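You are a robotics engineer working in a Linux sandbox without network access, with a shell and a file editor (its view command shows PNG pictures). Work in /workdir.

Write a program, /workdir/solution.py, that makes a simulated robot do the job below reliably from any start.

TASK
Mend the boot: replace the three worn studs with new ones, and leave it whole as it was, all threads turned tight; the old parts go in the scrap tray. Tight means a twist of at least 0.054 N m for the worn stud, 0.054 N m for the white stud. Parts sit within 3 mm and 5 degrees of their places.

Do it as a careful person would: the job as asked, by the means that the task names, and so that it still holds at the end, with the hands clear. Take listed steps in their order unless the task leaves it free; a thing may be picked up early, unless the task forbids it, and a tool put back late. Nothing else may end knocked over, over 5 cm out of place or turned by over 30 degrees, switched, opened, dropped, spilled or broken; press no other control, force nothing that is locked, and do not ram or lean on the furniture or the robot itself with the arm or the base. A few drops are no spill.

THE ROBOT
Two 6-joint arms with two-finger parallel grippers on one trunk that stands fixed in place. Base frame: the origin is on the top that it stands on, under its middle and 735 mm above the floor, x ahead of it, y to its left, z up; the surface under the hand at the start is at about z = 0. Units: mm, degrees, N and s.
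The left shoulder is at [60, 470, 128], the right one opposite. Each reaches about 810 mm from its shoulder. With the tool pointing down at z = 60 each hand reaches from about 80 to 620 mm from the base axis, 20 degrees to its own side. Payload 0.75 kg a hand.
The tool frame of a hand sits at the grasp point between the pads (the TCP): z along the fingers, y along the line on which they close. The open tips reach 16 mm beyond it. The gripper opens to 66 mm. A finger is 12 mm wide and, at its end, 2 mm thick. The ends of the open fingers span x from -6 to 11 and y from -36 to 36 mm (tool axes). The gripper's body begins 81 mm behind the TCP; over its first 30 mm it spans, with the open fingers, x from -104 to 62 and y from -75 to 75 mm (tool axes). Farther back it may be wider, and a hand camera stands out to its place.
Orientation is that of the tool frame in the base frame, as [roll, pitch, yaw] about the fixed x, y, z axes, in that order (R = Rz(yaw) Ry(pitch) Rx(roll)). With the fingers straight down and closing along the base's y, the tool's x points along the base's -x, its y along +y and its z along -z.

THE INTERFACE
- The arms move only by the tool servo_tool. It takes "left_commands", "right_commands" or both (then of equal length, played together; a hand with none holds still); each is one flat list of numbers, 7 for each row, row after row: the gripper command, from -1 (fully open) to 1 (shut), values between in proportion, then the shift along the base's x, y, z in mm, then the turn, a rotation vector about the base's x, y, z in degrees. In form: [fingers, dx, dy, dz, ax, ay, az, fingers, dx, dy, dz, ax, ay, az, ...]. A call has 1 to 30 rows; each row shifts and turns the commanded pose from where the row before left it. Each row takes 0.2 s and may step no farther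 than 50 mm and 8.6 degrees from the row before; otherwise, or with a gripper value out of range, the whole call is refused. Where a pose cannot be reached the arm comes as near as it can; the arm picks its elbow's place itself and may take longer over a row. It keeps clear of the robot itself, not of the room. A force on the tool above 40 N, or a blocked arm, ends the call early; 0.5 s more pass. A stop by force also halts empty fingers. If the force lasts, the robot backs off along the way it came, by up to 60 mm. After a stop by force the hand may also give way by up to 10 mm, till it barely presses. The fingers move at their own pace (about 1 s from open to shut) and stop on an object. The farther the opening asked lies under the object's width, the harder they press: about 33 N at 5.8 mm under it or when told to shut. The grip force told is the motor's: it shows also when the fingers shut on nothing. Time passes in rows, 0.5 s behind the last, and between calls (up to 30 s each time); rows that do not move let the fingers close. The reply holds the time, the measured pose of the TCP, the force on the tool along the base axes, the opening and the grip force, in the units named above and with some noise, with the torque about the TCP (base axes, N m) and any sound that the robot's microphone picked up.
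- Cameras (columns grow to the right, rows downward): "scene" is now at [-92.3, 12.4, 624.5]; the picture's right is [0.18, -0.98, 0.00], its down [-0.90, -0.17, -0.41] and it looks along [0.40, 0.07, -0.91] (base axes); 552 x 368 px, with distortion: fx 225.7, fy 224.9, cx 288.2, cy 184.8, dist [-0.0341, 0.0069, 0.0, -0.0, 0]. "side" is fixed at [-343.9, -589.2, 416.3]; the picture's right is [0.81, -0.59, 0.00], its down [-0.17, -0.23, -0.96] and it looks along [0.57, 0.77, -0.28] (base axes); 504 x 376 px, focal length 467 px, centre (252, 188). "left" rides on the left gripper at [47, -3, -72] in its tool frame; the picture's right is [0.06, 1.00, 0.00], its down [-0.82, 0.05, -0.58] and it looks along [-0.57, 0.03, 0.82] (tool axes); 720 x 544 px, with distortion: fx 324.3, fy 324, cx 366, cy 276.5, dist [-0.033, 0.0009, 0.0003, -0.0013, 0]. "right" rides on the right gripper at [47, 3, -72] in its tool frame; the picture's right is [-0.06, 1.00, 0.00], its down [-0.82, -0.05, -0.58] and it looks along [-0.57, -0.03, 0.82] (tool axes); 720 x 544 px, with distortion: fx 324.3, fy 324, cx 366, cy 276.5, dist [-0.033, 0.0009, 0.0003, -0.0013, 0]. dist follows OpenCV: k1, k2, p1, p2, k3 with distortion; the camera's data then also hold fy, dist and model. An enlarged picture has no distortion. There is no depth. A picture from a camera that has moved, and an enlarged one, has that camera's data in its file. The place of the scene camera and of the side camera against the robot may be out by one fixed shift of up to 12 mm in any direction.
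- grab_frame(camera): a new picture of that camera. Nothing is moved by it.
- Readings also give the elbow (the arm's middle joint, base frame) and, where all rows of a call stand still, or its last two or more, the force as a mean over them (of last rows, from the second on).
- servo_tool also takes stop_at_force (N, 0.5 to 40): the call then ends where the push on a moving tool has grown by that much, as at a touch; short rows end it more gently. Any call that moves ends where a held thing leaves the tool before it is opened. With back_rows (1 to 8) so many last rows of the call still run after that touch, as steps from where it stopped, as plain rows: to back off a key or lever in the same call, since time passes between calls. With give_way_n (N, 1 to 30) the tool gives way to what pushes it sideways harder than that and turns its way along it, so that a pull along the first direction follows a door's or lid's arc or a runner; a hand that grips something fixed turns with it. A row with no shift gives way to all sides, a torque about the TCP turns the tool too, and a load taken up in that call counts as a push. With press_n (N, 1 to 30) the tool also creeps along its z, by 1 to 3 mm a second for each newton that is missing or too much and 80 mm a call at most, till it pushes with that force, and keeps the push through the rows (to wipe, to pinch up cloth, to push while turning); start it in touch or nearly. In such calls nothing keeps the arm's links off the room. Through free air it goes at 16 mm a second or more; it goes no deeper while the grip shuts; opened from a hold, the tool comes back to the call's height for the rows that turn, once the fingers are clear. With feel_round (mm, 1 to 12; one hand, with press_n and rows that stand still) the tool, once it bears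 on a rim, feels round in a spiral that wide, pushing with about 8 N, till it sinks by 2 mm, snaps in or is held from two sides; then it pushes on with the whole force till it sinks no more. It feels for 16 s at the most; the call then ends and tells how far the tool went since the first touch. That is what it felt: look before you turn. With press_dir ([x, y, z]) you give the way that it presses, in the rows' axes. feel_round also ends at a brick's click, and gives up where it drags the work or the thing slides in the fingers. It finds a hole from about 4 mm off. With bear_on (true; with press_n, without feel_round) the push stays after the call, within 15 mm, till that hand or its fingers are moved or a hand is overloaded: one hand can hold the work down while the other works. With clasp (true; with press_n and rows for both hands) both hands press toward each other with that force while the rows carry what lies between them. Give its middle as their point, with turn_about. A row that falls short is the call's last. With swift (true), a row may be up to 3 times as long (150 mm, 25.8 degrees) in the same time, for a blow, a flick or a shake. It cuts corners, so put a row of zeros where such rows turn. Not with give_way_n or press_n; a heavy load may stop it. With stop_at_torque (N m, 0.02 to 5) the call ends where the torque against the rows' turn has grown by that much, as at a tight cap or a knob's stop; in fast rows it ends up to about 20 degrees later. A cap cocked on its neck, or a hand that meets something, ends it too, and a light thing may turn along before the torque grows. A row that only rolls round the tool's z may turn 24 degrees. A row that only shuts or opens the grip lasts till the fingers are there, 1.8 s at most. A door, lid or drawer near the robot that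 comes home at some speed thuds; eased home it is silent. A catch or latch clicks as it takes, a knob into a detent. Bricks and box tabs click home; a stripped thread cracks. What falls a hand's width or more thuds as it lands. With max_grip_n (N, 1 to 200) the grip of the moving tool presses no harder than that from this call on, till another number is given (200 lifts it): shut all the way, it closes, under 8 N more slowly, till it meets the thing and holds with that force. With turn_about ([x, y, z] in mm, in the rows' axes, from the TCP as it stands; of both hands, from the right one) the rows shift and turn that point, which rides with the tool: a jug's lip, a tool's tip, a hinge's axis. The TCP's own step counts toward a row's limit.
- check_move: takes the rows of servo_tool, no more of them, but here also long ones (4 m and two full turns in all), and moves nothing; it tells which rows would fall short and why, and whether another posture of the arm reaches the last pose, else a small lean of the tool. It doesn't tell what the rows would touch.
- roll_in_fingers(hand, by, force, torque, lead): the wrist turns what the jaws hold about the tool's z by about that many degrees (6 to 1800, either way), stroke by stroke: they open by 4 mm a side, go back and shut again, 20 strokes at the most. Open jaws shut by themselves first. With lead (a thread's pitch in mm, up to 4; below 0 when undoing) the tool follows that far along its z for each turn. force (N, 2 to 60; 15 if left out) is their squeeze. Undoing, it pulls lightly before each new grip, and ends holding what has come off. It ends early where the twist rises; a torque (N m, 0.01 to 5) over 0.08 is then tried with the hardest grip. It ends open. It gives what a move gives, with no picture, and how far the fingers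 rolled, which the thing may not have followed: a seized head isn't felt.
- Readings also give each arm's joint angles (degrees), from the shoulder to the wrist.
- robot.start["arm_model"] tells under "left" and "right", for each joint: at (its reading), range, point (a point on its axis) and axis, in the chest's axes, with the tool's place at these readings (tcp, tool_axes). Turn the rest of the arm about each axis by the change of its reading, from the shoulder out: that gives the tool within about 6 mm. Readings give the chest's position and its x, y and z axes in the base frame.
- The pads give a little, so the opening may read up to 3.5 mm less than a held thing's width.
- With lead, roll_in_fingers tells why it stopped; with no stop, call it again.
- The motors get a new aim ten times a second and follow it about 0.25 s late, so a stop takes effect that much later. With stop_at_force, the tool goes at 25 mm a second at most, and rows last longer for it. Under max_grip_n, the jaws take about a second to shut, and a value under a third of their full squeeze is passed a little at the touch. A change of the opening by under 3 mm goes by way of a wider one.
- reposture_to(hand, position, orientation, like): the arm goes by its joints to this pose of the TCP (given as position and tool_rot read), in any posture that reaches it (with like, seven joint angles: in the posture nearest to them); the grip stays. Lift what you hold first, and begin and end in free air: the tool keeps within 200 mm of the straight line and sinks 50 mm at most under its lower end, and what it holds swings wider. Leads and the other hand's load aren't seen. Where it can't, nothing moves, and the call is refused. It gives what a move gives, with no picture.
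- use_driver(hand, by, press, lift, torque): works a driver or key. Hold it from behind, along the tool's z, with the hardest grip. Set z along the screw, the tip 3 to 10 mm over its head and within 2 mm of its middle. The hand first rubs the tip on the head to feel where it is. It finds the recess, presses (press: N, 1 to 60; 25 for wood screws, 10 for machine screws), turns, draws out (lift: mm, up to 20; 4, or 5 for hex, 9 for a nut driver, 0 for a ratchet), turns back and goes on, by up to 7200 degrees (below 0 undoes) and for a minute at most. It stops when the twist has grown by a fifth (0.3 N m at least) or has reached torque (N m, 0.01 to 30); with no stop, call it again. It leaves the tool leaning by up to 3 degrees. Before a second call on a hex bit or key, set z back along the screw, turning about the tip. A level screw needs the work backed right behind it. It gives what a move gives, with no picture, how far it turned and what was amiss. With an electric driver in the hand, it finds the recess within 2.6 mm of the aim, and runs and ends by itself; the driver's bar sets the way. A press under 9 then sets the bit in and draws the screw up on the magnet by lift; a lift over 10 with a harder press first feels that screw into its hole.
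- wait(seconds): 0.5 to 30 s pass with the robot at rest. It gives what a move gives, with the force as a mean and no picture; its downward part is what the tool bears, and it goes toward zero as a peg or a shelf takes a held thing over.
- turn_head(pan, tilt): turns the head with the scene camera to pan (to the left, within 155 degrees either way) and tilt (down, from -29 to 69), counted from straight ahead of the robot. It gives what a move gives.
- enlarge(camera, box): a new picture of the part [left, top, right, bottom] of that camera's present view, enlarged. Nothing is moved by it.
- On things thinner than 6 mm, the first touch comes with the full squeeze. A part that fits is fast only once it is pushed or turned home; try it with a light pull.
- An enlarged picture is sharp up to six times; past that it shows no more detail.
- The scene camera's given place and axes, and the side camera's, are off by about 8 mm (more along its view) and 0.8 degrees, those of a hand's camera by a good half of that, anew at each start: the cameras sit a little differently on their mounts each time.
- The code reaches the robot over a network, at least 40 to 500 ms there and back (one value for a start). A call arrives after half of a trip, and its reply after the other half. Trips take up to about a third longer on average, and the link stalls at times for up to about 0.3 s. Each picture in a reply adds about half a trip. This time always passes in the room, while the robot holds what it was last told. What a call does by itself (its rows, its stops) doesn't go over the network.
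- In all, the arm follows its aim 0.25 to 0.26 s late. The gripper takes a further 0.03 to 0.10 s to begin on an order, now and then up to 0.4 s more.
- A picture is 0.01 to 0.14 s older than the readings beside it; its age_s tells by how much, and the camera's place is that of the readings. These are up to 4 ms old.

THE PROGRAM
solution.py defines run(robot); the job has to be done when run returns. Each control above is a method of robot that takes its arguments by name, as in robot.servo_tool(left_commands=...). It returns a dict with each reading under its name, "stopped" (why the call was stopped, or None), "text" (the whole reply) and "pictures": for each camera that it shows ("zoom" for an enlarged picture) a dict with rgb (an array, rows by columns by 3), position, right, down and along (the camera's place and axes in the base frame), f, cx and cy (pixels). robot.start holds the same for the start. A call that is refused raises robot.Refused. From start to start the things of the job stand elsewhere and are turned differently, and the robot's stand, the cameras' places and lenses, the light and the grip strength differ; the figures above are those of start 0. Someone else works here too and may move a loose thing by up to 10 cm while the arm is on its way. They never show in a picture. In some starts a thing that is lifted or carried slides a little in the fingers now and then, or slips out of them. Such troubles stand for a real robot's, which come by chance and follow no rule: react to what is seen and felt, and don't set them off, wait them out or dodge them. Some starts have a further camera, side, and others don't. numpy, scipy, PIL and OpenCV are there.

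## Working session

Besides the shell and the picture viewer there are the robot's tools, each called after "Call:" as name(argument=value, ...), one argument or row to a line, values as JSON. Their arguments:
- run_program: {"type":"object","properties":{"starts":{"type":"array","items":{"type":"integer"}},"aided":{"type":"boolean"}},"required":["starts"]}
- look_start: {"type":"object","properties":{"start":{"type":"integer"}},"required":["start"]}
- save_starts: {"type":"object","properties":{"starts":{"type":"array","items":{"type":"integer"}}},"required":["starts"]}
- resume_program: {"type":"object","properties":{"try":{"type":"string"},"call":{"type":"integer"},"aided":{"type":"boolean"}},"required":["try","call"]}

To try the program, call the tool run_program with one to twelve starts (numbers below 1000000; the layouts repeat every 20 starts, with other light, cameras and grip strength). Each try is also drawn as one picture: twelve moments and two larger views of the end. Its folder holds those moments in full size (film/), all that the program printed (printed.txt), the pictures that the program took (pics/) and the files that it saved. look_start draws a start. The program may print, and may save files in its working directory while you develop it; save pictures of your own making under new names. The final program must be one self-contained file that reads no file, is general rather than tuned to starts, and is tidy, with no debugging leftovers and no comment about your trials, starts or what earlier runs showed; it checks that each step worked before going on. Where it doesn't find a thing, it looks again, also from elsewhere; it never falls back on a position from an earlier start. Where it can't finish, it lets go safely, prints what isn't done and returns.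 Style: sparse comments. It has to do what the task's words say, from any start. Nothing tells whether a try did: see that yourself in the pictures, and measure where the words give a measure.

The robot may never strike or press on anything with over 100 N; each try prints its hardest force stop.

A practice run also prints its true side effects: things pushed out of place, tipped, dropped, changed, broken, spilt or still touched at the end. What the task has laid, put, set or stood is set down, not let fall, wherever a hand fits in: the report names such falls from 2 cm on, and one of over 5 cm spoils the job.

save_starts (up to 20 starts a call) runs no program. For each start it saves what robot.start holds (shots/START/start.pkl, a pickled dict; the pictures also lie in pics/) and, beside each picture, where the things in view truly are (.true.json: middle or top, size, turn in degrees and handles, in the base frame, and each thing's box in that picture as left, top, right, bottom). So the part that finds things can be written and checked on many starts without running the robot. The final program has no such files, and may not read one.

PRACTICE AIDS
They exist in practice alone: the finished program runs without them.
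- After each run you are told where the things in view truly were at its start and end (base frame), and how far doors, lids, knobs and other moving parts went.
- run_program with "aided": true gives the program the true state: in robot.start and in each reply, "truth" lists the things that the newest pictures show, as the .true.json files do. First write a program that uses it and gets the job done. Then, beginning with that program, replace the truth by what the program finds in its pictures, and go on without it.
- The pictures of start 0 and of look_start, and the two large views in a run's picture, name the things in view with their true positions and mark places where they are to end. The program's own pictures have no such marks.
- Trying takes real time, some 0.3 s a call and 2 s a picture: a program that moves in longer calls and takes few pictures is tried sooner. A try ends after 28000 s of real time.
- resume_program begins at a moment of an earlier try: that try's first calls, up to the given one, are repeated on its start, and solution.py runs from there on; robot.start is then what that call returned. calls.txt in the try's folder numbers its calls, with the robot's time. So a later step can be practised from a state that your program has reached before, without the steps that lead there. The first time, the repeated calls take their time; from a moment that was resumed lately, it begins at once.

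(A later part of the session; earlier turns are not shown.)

```bash
cd /workdir; cat solution.py; wc -l dev/*.py; cat dev/p1.py
```

```text
import sys; sys.path.insert(0,'/workdir/dev')
from p3 import *
   178 dev/arm.py
    49 dev/ba.py
   206 dev/base.py
    88 dev/boot.py
   328 dev/core.py
   328 dev/core_old.py
     6 dev/data.py
    49 dev/dbg.py
    48 dev/fing.py
    21 dev/k2.py
    33 dev/kin.py
    32 dev/lib.py
   308 dev/p1.py
   296 dev/p2.py
   421 dev/p3.py
    16 dev/t1.py
    24 dev/t2.py
    12 dev/v.py
    41 dev/vis.py
  2484 total
"""Replaces the worn studs of a football boot with two soft arms, guided by the hand cameras."""
import cv2
import numpy as np
from scipy.ndimage import map_coordinates
from scipy.spatial.transform import Rotation

UP = np.array([0.0, 0.0, 1.0])
DOWN = np.diag([-1.0, 1.0, -1.0])

# The parts, in mm. A stud's heights count from the underside of its hexagon.
FLATS, HEX_HEIGHT, SHANK, PITCH = 16.4, 8.6, 5.0, 1.0
CONES = {"new": (7.8, 4.4, 18.0), "worn": (7.7, 6.8, 11.6)}
BUSH_RADIUS = 4.15
SOLE_HEIGHT, BLOCK_HEIGHT, TRAY_HEIGHT, TRAY_FLOOR = 134.0, 24.0, 29.0, 12.0
SOLE_SEATS = [(-23, -90), (29, -90), (-29, -32), (29, -32), (-21.5, 98), (21.5, 98)]
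SOLE_WIDTHS = ([-130, -120, -100, -70, -35, 0, 30, 100, 120, 135], [0, 21, 37, 44, 44, 36, 33, 35, 27, 0])
BLOCK_SEATS = [(0, -47.1), (0, 0), (0, 47.1)]
BLOCK_SIZE, TRAY_SIZE = np.array([40.0, 140.0]), np.array([85.0, 110.0])

# The arms, in mm and degrees, joints from the shoulder out.
FULL_OPENING, TIP, WRIST, SPAN = 66.0, 16.0, 199.8, 599.0
SAG = np.array([0, -0.9, -0.4, 0, 0, 0])
FRICTION = np.array([0.10, 0.65, 0.15, 0.22, 0.15, 0.15])
JOINTS, STRAIGHT_ELBOW = [0, 1, 3, 4, 5, 6], 11.3
PINCH = np.array([0.5, 0.0, TIP])
BODY = np.array([(x, side * y, z) for side in (-1, 1) for x, y, z in
                 ((62, 15, -60), (25, 75, -81), (-25, 75, -81), (-104, 25, -81), (-65, 25, -81), (15, 45, -40), (-20, 45, -40))])

# The work: mm, N and N m.
SAFE_HEIGHT, OPEN, GRIP_HEIGHT, GRIP_FORCE = 205.0, 29.0, 3.5, 20.0
PULL, PRESS = 10.0, 5.0
STOP_TORQUE, FINAL_TORQUE = 0.07, 0.13

WARM, GREY, BLUE = range(3)
CELL = 3.0
TABLE = np.stack(np.meshgrid(np.arange(-40, 620, CELL), np.arange(-480, 480, CELL), indexing="ij"), -1)


class Trouble(Exception):
    pass


def turn(vector):
    return Rotation.from_rotvec(np.array(vector, float), degrees=True).as_matrix()


def turn_of(matrix):
    return Rotation.from_matrix(matrix).as_rotvec(degrees=True)


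def norm(v):
    return np.linalg.norm(v, axis=-1)


def wrap(angle, period=360.0):
    return (angle + period / 2) % period - period / 2


def ramp(value, low, high):
    return np.clip((value - low) / (high - low), 0, 1).astype(np.float32)


def solve(residuals, start, spread, scale):
    """Robust least squares with a prior of the given spread round zero."""
    x = np.array(start, float)
    for _ in range(3):
        r = residuals(x)
        jacobian = np.array([(residuals(x + d) - r) / 1e-3 for d in np.eye(len(x)) * 1e-3]).T
        weighted = jacobian.T / (1 + (r / scale) ** 2)
        x -= np.linalg.solve(weighted @ jacobian + np.diag(spread ** -2.0), weighted @ r + x / spread ** 2)
    return x


class Camera:
    def __init__(self, picture, place=None, axes=None):
        self.picture = picture
        if place is None:
            place = np.array(picture["position"], float)
            axes = Rotation.from_matrix(np.c_[picture["right"], picture["down"], picture["along"]]).as_matrix()
        self.place, self.axes = place, axes
        self.focal = np.array([picture["f"], picture.get("fy", picture["f"])], float)
        self.centre = np.array([picture["cx"], picture["cy"]], float) - 0.5
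        self.dist = np.array(picture.get("dist", np.zeros(5)), float)

    def carried(self, place, axes):
        return Camera(self.picture, place + axes @ self.place, axes @ self.axes)

    def moved(self, step, pivot):
        spin = turn(step[3:])
        return self.carried(pivot + step[:3] - spin @ pivot, spin)

    def pixels(self, points):
        local = (np.asarray(points, float) - self.place) @ self.axes
        depth = np.maximum(local[..., 2], 1.0)
        x, y = local[..., 0] / depth, local[..., 1] / depth
        r2 = np.minimum(x * x + y * y, 4.0)
        k1, k2, p1, p2 = self.dist[:4]
        radial = 1 + k1 * r2 + k2 * r2 * r2
        bent = [x * radial + 2 * p1 * x * y + p2 * (r2 + 2 * x * x), y * radial + p1 * (r2 + 2 * y * y) + 2 * p2 * x * y]
        return np.stack(bent, -1) * self.focal + self.centre


def ring(radius, height, count, start=0.0):
    angle = np.radians(start) + np.arange(count) * 2 * np.pi / count
    return np.c_[radius * np.cos(angle), radius * np.sin(angle), np.full(count, height)]


def stud_solids(kind, yaw=0.0):
    foot, top, height = CONES[kind]
    corner = FLATS / np.sqrt(3)
    return [np.r_[ring(corner, 0, 6, yaw), ring(corner, HEX_HEIGHT, 6, yaw)],
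            np.r_[ring(foot, HEX_HEIGHT, 16), ring(top, height, 16)]]


def within(polygon, pixels, margin):
    side = np.roll(polygon, -1, 0) - polygon
    outward = side[:, ::-1] * [1, -1] / np.maximum(norm(side), 1e-6)[:, None]
    return (((pixels[:, None] - polygon) * outward).sum(2) < margin).all(1)


def silhouette(camera, solids, gap=2.5):
    """Points on the outline of a union of convex solids, with their outward normals in the picture."""
    hulls = [s[cv2.convexHull(camera.pixels(s).astype(np.float32), returnPoints=False).ravel()] for s in solids]
    polygons = [camera.pixels(h) for h in hulls]
    points, normals = [], []
    for k, (hull, polygon) in enumerate(zip(hulls, polygons)):
        side = np.roll(polygon, -1, 0) - polygon
        run = np.r_[0, np.cumsum(norm(side))]
        at = np.arange(gap / 2, run[-1], max(gap, run[-1] / 200))
        i = np.searchsorted(run, at) - 1
        share = ((at - run[i]) / norm(side)[i])[:, None]
        free = np.ones(len(at), bool)
        for other in polygons[:k] + polygons[k + 1:]:
            free &= ~within(other, polygon[i] + side[i] * share, 0.5)
        points.append((hull[i] + (np.roll(hull, -1, 0) - hull)[i] * share)[free])
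        normals.append((side[i, ::-1] * [1, -1] / norm(side)[i, None])[free])
    return np.vstack(points), np.vstack(normals)


def outlines(camera, parts):
    found = [(*silhouette(camera, solids), layer) for solids, layer in parts]
    return (np.vstack([f[0] for f in found]), np.vstack([f[1] for f in found]),
            np.concatenate([np.full(len(f[0]), f[2]) for f in found]))


def finger_edges(camera, opening):
    """Points on the fingers' straight outer edges in the tool frame, with normals that point into the fingers."""
    lines = [((9.1, 0, TIP), (-1.0, 0, TIP), 8, -1), ((-1.0, 0, TIP), (-17.2, 4.5, TIP - 45), 20, -1),
             ((9.1, 1, TIP), (14.8, 13.5, TIP - 28), 20, 1)]
    points, normals = [], []
    for side in (-1, 1):
        for a, b, count, inward in lines:
            line = (np.linspace(a, b, count + 4)[2:-2] + [0, opening / 2 - 0.1, 0]) * [1, side, 1]
            along = np.diff(camera.pixels(line[[0, -1]]), axis=0)[0]
            points.append(line)
            normals += [along[::-1] * [-1, 1] / norm(along) * inward * side] * count
    return np.vstack(points), np.array(normals), np.full(len(normals), WARM)


def finger_mask(camera, opening):
    mask = np.zeros(camera.picture["rgb"].shape[:2], np.uint8)
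    shape = np.array([(9, 0, 16), (-1, 0, 16), (-23, 6, -45), (-23, 80, -45), (16, 80, -18), (16, 16, -18), (9, 1.2, 16)])
    for side in (-1, 1):
        corners = camera.pixels((shape + [0, opening / 2, 0]) * [1, side, 1])
        cv2.fillPoly(mask, [np.int32(np.clip(corners, -5000, 5000))], 1)
    return cv2.dilate(mask, np.ones((9, 9), np.uint8))


class View:
    """A picture in three grey layers, in each of which some of the parts stand out bright."""

    def __init__(self, camera, mask=None):
        self.camera, self.rgb = camera, cv2.GaussianBlur(camera.picture["rgb"].astype(np.float32), (0, 0), 0.7)
        self.mask = np.zeros(self.rgb.shape[:2], np.uint8) if mask is None else mask
        red, _, blue = self.rgb.transpose(2, 0, 1) + 4
        self.layers = np.array([10 * np.sqrt(red + 1.5 * np.maximum(red - blue, 0)), 120 * np.log(blue / red), 10 * np.sqrt(blue)])

    def shows(self, pixels):
        limit = np.array(self.mask.shape[::-1]) - 1
        at = np.int32(np.clip(pixels, 0, limit))
        return ((pixels > 4) & (pixels < limit - 4)).all(-1) & (self.mask[at[..., 1], at[..., 0]] == 0)

    def colours(self, points):
        pixels = self.camera.pixels(points)
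        at = np.int32(pixels[self.shows(pixels)] + 0.5)
        return self.rgb[at[:, 1], at[:, 0]] + 4

    def edges(self, pixels, normals, layers, reach):
        """Offset and steepness of the steepest fall of the picture along each normal."""
        steps = np.arange(-reach - 1, reach + 1.01, 0.5)
        line = pixels[:, None] + normals[:, None] * steps[:, None]
        at = np.array([line + (normals[:, ::-1] * [-k, k])[:, None] for k in (-1, 0, 1)])
        layer = np.broadcast_to(layers[:, None], at.shape[:3])
        profile = map_coordinates(self.layers, [layer, at[..., 1], at[..., 0]], order=1, mode="nearest").mean(0)
        fall = (profile[:, :-4] - profile[:, 4:]) / 2
        best = np.clip(fall.argmax(1), 1, fall.shape[1] - 2)
        before, peak, after = (fall[np.arange(len(best)), best + k] for k in (-1, 0, 1))
        fraction = np.clip((before - after) / (2 * np.minimum(before - 2 * peak + after, -1e-6)), -1, 1)
        return steps[2:-2][best] + 0.5 * fraction, np.where(peak >= np.maximum(before, after), peak, 0)

    def search(self, model, pivot, rolls=range(-10, 11, 2), rises=(-10, 0, 10), width=90):
        """The camera's step that lays the model's outlines roughly on the picture."""
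        soft = [cv2.GaussianBlur(layer, (0, 0), 2.5) for layer in self.layers]
        slope = np.array([np.dstack([cv2.Sobel(s, -1, 1, 0), cv2.Sobel(s, -1, 0, 1)]) / 8 for s in soft])
        slope *= ((1 - self.mask) / (norm(slope) + 1))[..., None]
        slope[:, [0, -1]] = slope[:, :, [0, -1]] = 0
        shifts = np.stack(np.meshgrid(*[np.arange(-width, width + 1, 3)] * 2), -1).reshape(-1, 1, 2)
        best = (-1.0,)
        for roll in rolls:
            for rise in rises:
                trial = self.camera.moved(np.array([0, 0, rise, 0, 0, roll]), pivot)
                points, normals, layers = (a[::3] for a in model(trial))
                pixels = trial.pixels(points) + shifts
                at = np.int32(np.clip(pixels + 0.5, 0, np.array(self.mask.shape[::-1]) - 1))
                score = -(slope[layers, at[..., 1], at[..., 0]] * normals).sum(2).mean(1)
                if score.max() > best[0]:
                    best = (score.max(), points, pixels[score.argmax()])
        _, points, pixels = best
        return solve(lambda x: 0.1 * (self.camera.moved(x, pivot).pixels(points) - pixels).ravel(),
                     np.zeros(6), np.array([10, 10, 10, 4, 4, 4.0]), 10)

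    def fit(self, model, pivot, spread, step=np.zeros(6), reaches=(10, 6, 4, 3, 2, 2)):
        """The camera's step that lays the outlines exactly on the picture, and the share of them that is met."""
        x, spread = np.r_[step, np.zeros(3)], np.r_[spread, np.full(3, 0.3)]  # the last three: blur swells the outlines
        for reach in reaches:
            trial = self.camera.moved(x[:6], pivot)
            outline = model(trial)
            seen = self.shows(trial.pixels(outline[0]))
            if seen.sum() < 15:
                return x[:6], 0.0
            points, normals, layers = (a[seen] for a in outline)
            pixels = trial.pixels(points) + normals * x[6 + layers, None]
            offset, steepness = self.edges(pixels, normals, layers, reach)
            edge, weight = pixels + normals * offset[:, None], ramp(steepness, 0, 6)
            x = solve(lambda x: (((self.camera.moved(x[:6], pivot).pixels(points) - edge) * normals).sum(1) + x[6 + layers]) * weight,
                      x, spread, max(0.5, reach / 4))
        return x[:6], float(((abs(offset) < 1) & (weight > 0.4)).mean())

    def agreement(self, parts):
        points, normals, layers = outlines(self.camera, parts)
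        pixels = self.camera.pixels(points)
        seen = self.shows(pixels)
        if seen.sum() < 12:
            return 0.0
        offset, steepness = self.edges(pixels[seen], normals[seen], layers[seen], 3)
        return float((ramp(steepness, 0, 6) / (1 + offset ** 2)).mean())

    def from_above(self, height):
        pixels = self.camera.pixels(np.dstack([TABLE, np.full(TABLE.shape[:2], height)])).astype(np.float32)
        return cv2.remap(self.rgb, pixels[..., 0], pixels[..., 1], cv2.INTER_LINEAR) + 4, self.shows(pixels)


def match(zones, size, period):
    """The best (score, x, y, yaw) on the table for a thing, given maps of how well each of its zones is suited."""
    steps = np.arange(-size, size + 1, CELL)
    grid = np.stack(np.meshgrid(steps, steps, indexing="ij"), -1)
    best, best_yaw = np.zeros(TABLE.shape[:2]), np.zeros(TABLE.shape[:2])
    for yaw in np.arange(-period / 2, period / 2, 3.0):
        local, score = grid @ turn(UP * yaw)[:2, :2], 1.0
        for suited, zone in zones:
            kernel = zone(local).astype(np.float32)
            score = score * cv2.filter2D(suited, -1, kernel / kernel.sum(), borderType=cv2.BORDER_CONSTANT)
        best, best_yaw = np.maximum(best, score), np.where(score > best, yaw, best_yaw)
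    at = np.unravel_index(best.argmax(), best.shape)
    return best[at], *TABLE[at], best_yaw[at]


def beyond(local, size):
    return (abs(local) - size / 2).max(-1)


def nearest(local, spots):
    return norm(local[..., None, :] - np.array(spots)).min(-1)


def find_boot(view):
    rgb, seen = view.from_above(SOLE_HEIGHT + 4)
    red = rgb[..., 0] / np.percentile(rgb[seen][:, 0], 80)
    dark = ramp(red, 0.66, 0.52) * seen
    spots = ramp(cv2.morphologyEx(red, cv2.MORPH_TOPHAT, np.ones((9, 9))), 0.03, 0.2)

    def past_rim(local):
        return np.maximum(abs(local[..., 0]) - np.interp(local[..., 1], *SOLE_WIDTHS), abs(local[..., 1] - 2.5) - 132.5)

    return match([(dark, lambda p: (past_rim(p) < -3) & (nearest(p, SOLE_SEATS) > 15)),
                  (1 - dark, lambda p: abs(past_rim(p) - 10) < 6),
                  (spots, lambda p: nearest(p, SOLE_SEATS) < 7)], 150, 360)


def find_block(view):
    rgb, seen = view.from_above(BLOCK_HEIGHT - 3)
    hue = np.log(rgb[..., 1] / rgb[..., 2])
    yellow = ramp(hue - np.median(hue[seen]), 0.1, 0.3) * seen
    return match([(yellow, lambda p: (beyond(p, BLOCK_SIZE) < 0) & (nearest(p, BLOCK_SEATS) > 14)),
                  (1 - yellow, lambda p: abs(beyond(p, BLOCK_SIZE) - 10) < 7)], 90, 180)


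def find_tray(view):
    rgb, seen = view.from_above(TRAY_HEIGHT)
    light, hue = np.log(rgb[..., 1]), np.log(rgb[..., 0] / rgb[..., 1])
    lines = cv2.morphologyEx(light, cv2.MORPH_CLOSE, np.ones((5, 5))) - cv2.morphologyEx(light, cv2.MORPH_OPEN, np.ones((5, 5)))
    rim = ramp(lines, 0.04, 0.25) * seen
    plain = ramp(abs(hue - np.percentile(hue[seen], 25)), 0.3, 0.2) * ramp(light - np.percentile(light[seen], 80), -0.9, -0.6) * seen
    sides = [lambda p, k=k, s=s: (abs(beyond(p, TRAY_SIZE) + 3) < 3.5) & (s * p[..., k] > TRAY_SIZE[k] / 2 - 7) for k in (0, 1) for s in (-1, 1)]
    return match([(plain * (1 - rim), lambda p: beyond(p, TRAY_SIZE) < -16),
                  *[(0.2 + 0.8 * rim, side) for side in sides]], 75, 180)
```

```bash
cd /workdir; cat dev/p2.py
```

```text
from p1 import *  #D
from dbg import *  #D
class Seat:
    """A hole for a stud, and the kind of stud that is in it, if any."""

    def __init__(self, holder, offset):
        self.holder, self.offset = holder, np.array([*offset, 0.0])
        self.kind, self.yaw, self.rise, self.tight = "unknown", 0.0, 0.0, True

    @property
    def place(self):
        return self.holder.place + turn(UP * self.holder.yaw) @ self.offset

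    def parts(self):
        if self.kind is None:
            return [([ring(BUSH_RADIUS, 0, 16) + self.place], WARM)] if self.holder.threaded else []
        solids = stud_solids("new" if self.kind == "new" else "worn", self.holder.yaw + self.yaw)
        layer = GREY if not self.holder.threaded else BLUE if self.kind == "new" else WARM
        return [([s + self.place + UP * self.rise for s in solids], layer)]

    def measure(self, view, name, values):
        """Keeps the one of these values for yaw or rise that suits the picture best."""
        old, scores = getattr(self, name), []
        for value in values:
            setattr(self, name, value)
            scores.append(view.agreement(self.parts()))
        setattr(self, name, values[np.argmax(scores)] if max(scores) > 0.3 else old)
        return max(scores)

    def kind_shown(self, view):
        zones = (np.r_[ring(2, 10, 8), ring(5, 10, 16)], ring(3.4, 0, 16), ring(17, -5 * self.holder.threaded, 24))
        colours = [view.colours(zone + self.place) for zone in zones]
        if min(map(len, colours)) < 10:
            return self.kind
        body, bush, ground = (np.log(np.median(c, 0)) for c in colours)
        body, bush = body - ground, bush - ground
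        log("   colour", self.offset[:2], self.kind, body, bush)  #D
        if not self.holder.threaded:
            return "new" if body[2] - body[0] > 0.3 else None
        if bush[1] - bush[2] > 0.55 and bush[1] > body[1] + 0.15:
            return None
        return "new" if body[2] > 0.4 and body[0] - body[2] < 0.25 else "worn"


class Holder:
    """The boot, or the block that holds the new studs."""

    def __init__(self, name, height, offsets, finder):
        self.name, self.height, self.finder, self.threaded = name, height, finder, name == "boot"
        self.place, self.yaw = None, 0.0
        self.seats = [Seat(self, offset) for offset in offsets]

    def model(self, camera):
        parts = [part for seat in self.seats for part in seat.parts()]
        if not self.threaded:
            corners = np.array([(x, y, 0) for x in (-0.5, 0.5) for y in (-0.5, 0.5)]) * [*BLOCK_SIZE, 0]
            parts.append(([corners @ turn(UP * self.yaw).T + self.place], WARM))
        return outlines(camera, parts)

    def holding(self, kind):
        return [seat for seat in self.seats if seat.kind == kind]


class Hand:
    """One arm. Its aim is the commanded joints; shift and spin carry its readings over to what its camera sees."""

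    def __init__(self, robot, side):
        self.robot, self.side, self.state = robot, side, robot.start
        model, chest = robot.start["arm_model"][side], np.array(robot.start["chest position"], float)
        self.home = np.array(model["at"])[JOINTS]
        self.points, self.axes = np.array(model["point"])[JOINTS] + chest, np.array(model["axis"])[JOINTS]
        self.axes /= norm(self.axes)[:, None]
        self.home_pose = np.array(model["tcp"]) + chest, Rotation.from_matrix(np.array(model["tool_axes"]).T).as_matrix()
        self.shoulder = self.points[1]
        camera, (place, axes) = Camera(robot.start["pictures"][side]), self.reading()
        self.mount = axes.T @ (camera.place - place), axes.T @ camera.axes
        self.shift, self.spin = np.zeros(3), np.eye(3)
        self.lag = np.array([SAG - FRICTION, SAG + FRICTION])
        self.grip, self.aim = -1.0, None
        self.load, self.load_pose = None, None

    def read(self, name):
        return np.array(self.state[f"{self.side}_{name}"], float)

    def reading(self):
        return self.read("position"), Rotation.from_euler("xyz", self.read("tool_rot"), degrees=True).as_matrix()

    def joints(self):
        return self.inverse(*self.reading(), self.read("joint angles")[JOINTS])

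    def pose(self):
        place, axes = self.reading()
        return place + self.shift, self.spin @ axes

    def yaw(self):
        jaws = self.pose()[1][:, 1]
        return np.degrees(np.arctan2(-jaws[0], jaws[1]))

    def bearing(self, place):
        """The tool's yaw at this place with the wrist unrolled."""
        out, jaws = place - self.shift - self.shoulder, self.spin[:, 1]
        return np.degrees(np.arctan2(out[1], out[0]) + np.arctan2(-jaws[0], jaws[1]))

    def twist(self):
        return -self.read("torque") @ self.reading()[1][:, 2]

    def forward(self, joints):
        spin, shift, axes, points = np.eye(3), np.zeros(3), [], []
        for axis, point, step in zip(self.axes, self.points, turn(self.axes * (joints - self.home)[:, None])):
            axes.append(spin @ axis)
            points.append(spin @ point + shift)
            spin, shift = spin @ step, shift + spin @ (point - step @ point)
        place = spin @ self.home_pose[0] + shift
        jacobian = np.r_[np.radians(np.cross(axes, place - np.array(points))).T, np.array(axes).T]
        return place, spin @ self.home_pose[1], jacobian

    def inverse(self, place, axes, joints):
        for _ in range(40):
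            here, facing, jacobian = self.forward(joints)
            step = np.linalg.solve(jacobian, np.r_[place - here, turn_of(axes @ facing.T)])
            joints = joints + step / max(1, abs(step[:5]).max() / 12)
            joints[2] = max(joints[2], STRAIGHT_ELBOW + 3)
            if abs(step).max() < 0.01:
                break
        return joints

    def overreach(self, place, axes, span=SPAN):
        """The turn by which the tool has to lean for the arm to reach this pose, given as it is read."""
        out, along = place - self.shoulder, axes[:, 2]
        allowed = np.arccos(np.clip((out @ out + WRIST ** 2 - span ** 2) / (2 * norm(out) * WRIST), -1, 1))
        axis = np.cross(along, out)
        return axis / norm(axis) * np.degrees(max(0, np.arccos(along @ out / norm(out)) - allowed))

    def as_read(self, place, axes):
        return place - self.shift, self.spin.T @ axes

    def joints_for(self, place, axes):
        place, axes = self.as_read(place, axes)
        joints = self.inverse(place, turn(self.overreach(place, axes)) @ axes, self.joints())
        return np.r_[joints[:5], wrap(joints[5])]

    def call(self, control, **arguments):
        self.state = getattr(self.robot, control)(**arguments)

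    def take_aim(self):
        """Commands the pose that the arm is in, so that the command is known."""
        self.aim = self.joints() + self.lag.mean(0)
        place, axes, _ = self.forward(self.aim)
        try:
            self.call("reposture_to", hand=self.side, position=place.tolist(), like=self.read("joint angles").tolist(),
                      orientation=Rotation.from_matrix(axes).as_euler("xyz", degrees=True).tolist())
        except self.robot.Refused:
            log("   refused aim")  #D
            self.aim = self.joints()

    def follow(self, aims, **options):
        """Leads the command through these joint angles. Returns why the arm was stopped, if it was."""
        rows, pose = [], self.forward(self.aim)
        for start, end in zip([self.aim, *aims], aims):
            goal, rolling = self.forward(end), abs(end - start)[:5].max() < 0.1
            count = int(max(norm(goal[0] - pose[0]) / 44, norm(turn_of(goal[1] @ pose[1].T)) / (22 if rolling else 8))) + 1
            for joints in np.linspace(start, end, count + 1)[1:]:
                goal = self.forward(joints)
                rows.append([self.grip, *(goal[0] - pose[0]), *turn_of(goal[1] @ pose[1].T)])
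                pose = goal
        for first in range(0, len(rows), 30):
            self.call("servo_tool", **{f"{self.side}_commands": np.ravel(rows[first:first + 30]).tolist()}, **options)
            stopped = self.state["stopped"]
            if stopped:
                log("   STOP", stopped)  #D
                self.take_aim()
                return stopped
        self.aim = np.array(aims[-1])
        return None

    def move(self, aims):
        stopped = self.follow(aims)
        if stopped:
            raise Trouble(f"the {self.side} arm was {stopped}")

    def set_opening(self, opening, **options):
        self.grip = float(np.clip(1 - 2 * opening / FULL_OPENING, -1, 1))
        self.follow([self.aim], **options)

    def rolled(self, angle):
        """Aims that roll the tool about its own axis by this angle of its joint."""
        return list(np.linspace(self.aim, self.aim + np.eye(6)[5] * angle, int(abs(angle) / 21) + 2)[1:])

    def travel(self, place, axes, pace=35.0):
        goal = self.joints_for(place, axes) + self.lag.mean(0)
        path = self.rolled(goal[5] - self.aim[5]) if abs(goal[5] - self.aim[5]) > 45 else [self.aim]
        start, end = self.forward(path[-1])[0], self.forward(goal)[0]
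        shares = np.linspace(0, 1, int(norm(end - start) / pace) + 3)[1:]
        for share, joints in [(s, path[-1] + (goal - path[-1]) * s) for s in (*shares[:-1], shares[-2:].mean(), 1)]:
            point, facing = start + (end - start) * share, self.forward(joints)[1]
            path.append(self.inverse(point, turn(self.overreach(point, facing, SPAN + 1.5)) @ facing, joints))
        self.move(path)

    def gap_to(self, place, axes):
        (place, axes), (here, facing) = self.as_read(place, axes), self.reading()
        return np.r_[place - here, turn_of(turn(self.overreach(place, axes)) @ axes @ facing.T)]

    def led(self, wanted):
        """Aims that lead the joints through their friction and on by these angles."""
        start = self.joints()
        lag = np.where(wanted == 0, self.lag.mean(0), np.where(wanted > 0, self.lag[1], self.lag[0]))
        count = int(np.ceil(max(2, norm((self.forward(start)[2] @ wanted)[:3]) / 4, abs(wanted).max() / 2)))
        return [start + lag + wanted * share for share in (*np.sin(np.linspace(0, np.pi / 2, count + 1)[1:]), 1)]

    def by_joints(self, used, gap):
        """The angles by which only these joints close the first so many parts of the gap."""
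        wanted = np.zeros(6)
        wanted[used] = np.linalg.solve(self.forward(self.joints())[2][:len(used), used], gap[:len(used)])
        return wanted

    def push(self, height):
        """Pulls up or presses down by a spring's worth of so many mm. Returns how far the tool rose."""
        before, wanted = self.read("position"), self.by_joints([1, 3, 4], UP * height)
        self.move(self.led(wanted * (abs(wanted) > 0.2)))
        return (self.read("position") - before)[2]

    def relax(self):
        self.move([self.joints() + self.lag.mean(0)])

    def settle(self, place, axes, across=0.6, along=1.2, lean=1.2):
        """Short moves, each with as few joints as will do, until the tool is at this pose."""
        def miss(gap):
            return max(norm(gap[:2]) / across, abs(gap[2]) / along, norm(gap[3:5]) / lean, abs(gap[5]) / 3)

        for attempt in range(12):
            gap, start = self.gap_to(place, axes), self.joints()
            if miss(gap) < 1 + max(0, attempt - 5) / 6:
                log("   settled", attempt, gap)  #D
                return
            options = [self.by_joints(used, gap) for used in ([3, 4], [1, 3, 4])]
            options = [wanted for wanted in options if miss(gap - self.forward(start)[2] @ wanted) < 0.9]
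            wanted = options[0] if options else self.joints_for(place, axes) - start
            wanted[abs(wanted) < 0.05] = 0
            self.move(self.led(wanted) + [start + wanted + self.lag.mean(0)])
            self.lag[(wanted > 0).astype(int), range(6)] += 0.3 * np.clip(start + wanted - self.joints(), -0.3, 0.3) * (wanted != 0)
            self.lag = np.clip(self.lag, SAG + np.outer([-2.2, 0.2], FRICTION), SAG + np.outer([-0.2, 2.2], FRICTION))
        log("   unsettled", gap, self.lag)  #D
        raise Trouble(f"the {self.side} hand does not get to its place")

    def snapshot(self):
        return Camera(self.robot.grab_frame(camera=self.side)["pictures"][self.side], *self.mount)

    def calibrate(self):
        """Finds how the camera sits on its mount from the fingers' edges. Returns the share of them that is met."""
        camera, opening = self.snapshot(), float(self.read("grip_width"))
        step, met = View(camera).fit(lambda c: finger_edges(c, opening), camera.place, [3, 3, 3, 0.1, 0.1, 0.1],
                                     reaches=(30, 25, 15, 8, 4, 3, 2))
        log("mount", self.side, step, met)  #D
        if met > 0.8:
            camera = camera.moved(step, camera.place)
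            self.mount = camera.place, camera.axes
        return met

    def view(self):
        """A new picture, placed in the base frame. The pose of a held stud is measured anew in it."""
        camera = self.snapshot()
        view = View(camera, finger_mask(camera, float(self.read("grip_width"))))
        if self.load:
            self.measure_load(view)
            corners = camera.pixels(np.vstack(self.load_solids()))
            cv2.fillConvexPoly(view.mask, cv2.convexHull(np.int32(corners)), 1)
            view.mask = cv2.dilate(view.mask, np.ones((5, 5), np.uint8))
        view.camera = camera.carried(*self.pose())
        return view

    def load_solids(self):
        place, axes = self.load_pose
        return [solid @ axes.T + place for solid in stud_solids(self.load)]

    def measure_load(self, view):
        place, axes = self.load_pose
        parts, pivot = [(self.load_solids(), BLUE if self.load == "new" else WARM)], place + axes[:, 2] * 4
        step, met = view.fit(lambda c: outlines(c, parts), pivot, [1.5, 0.3, 1.5, 0.3, 3, 0.5], reaches=(8, 5, 3, 2))
        log("   load", step, round(met, 2), place, np.degrees(axes[0, 2]).round(1))  #D
        if met > 0.4:
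            back = turn(step[3:]).T
            self.load_pose = pivot + back @ (place - pivot - step[:3]), back @ axes

    def look(self, holder, **search):
        """Corrects the hand's pose by a picture of the holder. Returns the picture, or None if the holder is not there."""
        view, pivot = self.view(), self.pose()[0]
        step = view.search(holder.model, pivot, **search) if search else np.zeros(6)
        spread = [10, 10, 10, 4, 4, 4] if search.get("width", 0) > 60 else [4, 4, 3, 0.7, 0.7, 1.5] if search else [1.5, 1.5, 1.5, 0.4, 0.4, 0.6]
        step, met = view.fit(holder.model, pivot, spread, step)
        log("look", self.side, holder.name, step, round(met, 2), "->", self.shift + step[:3], turn_of(turn(step[3:]) @ self.spin))  #D
        keep(view, view.camera.moved(step, pivot), holder.model, self)  #D
        if met < 0.5:
            return None
        self.shift, self.spin = self.shift + step[:3], turn(step[3:]) @ self.spin
        view.camera = view.camera.moved(step, pivot)
        return view
```

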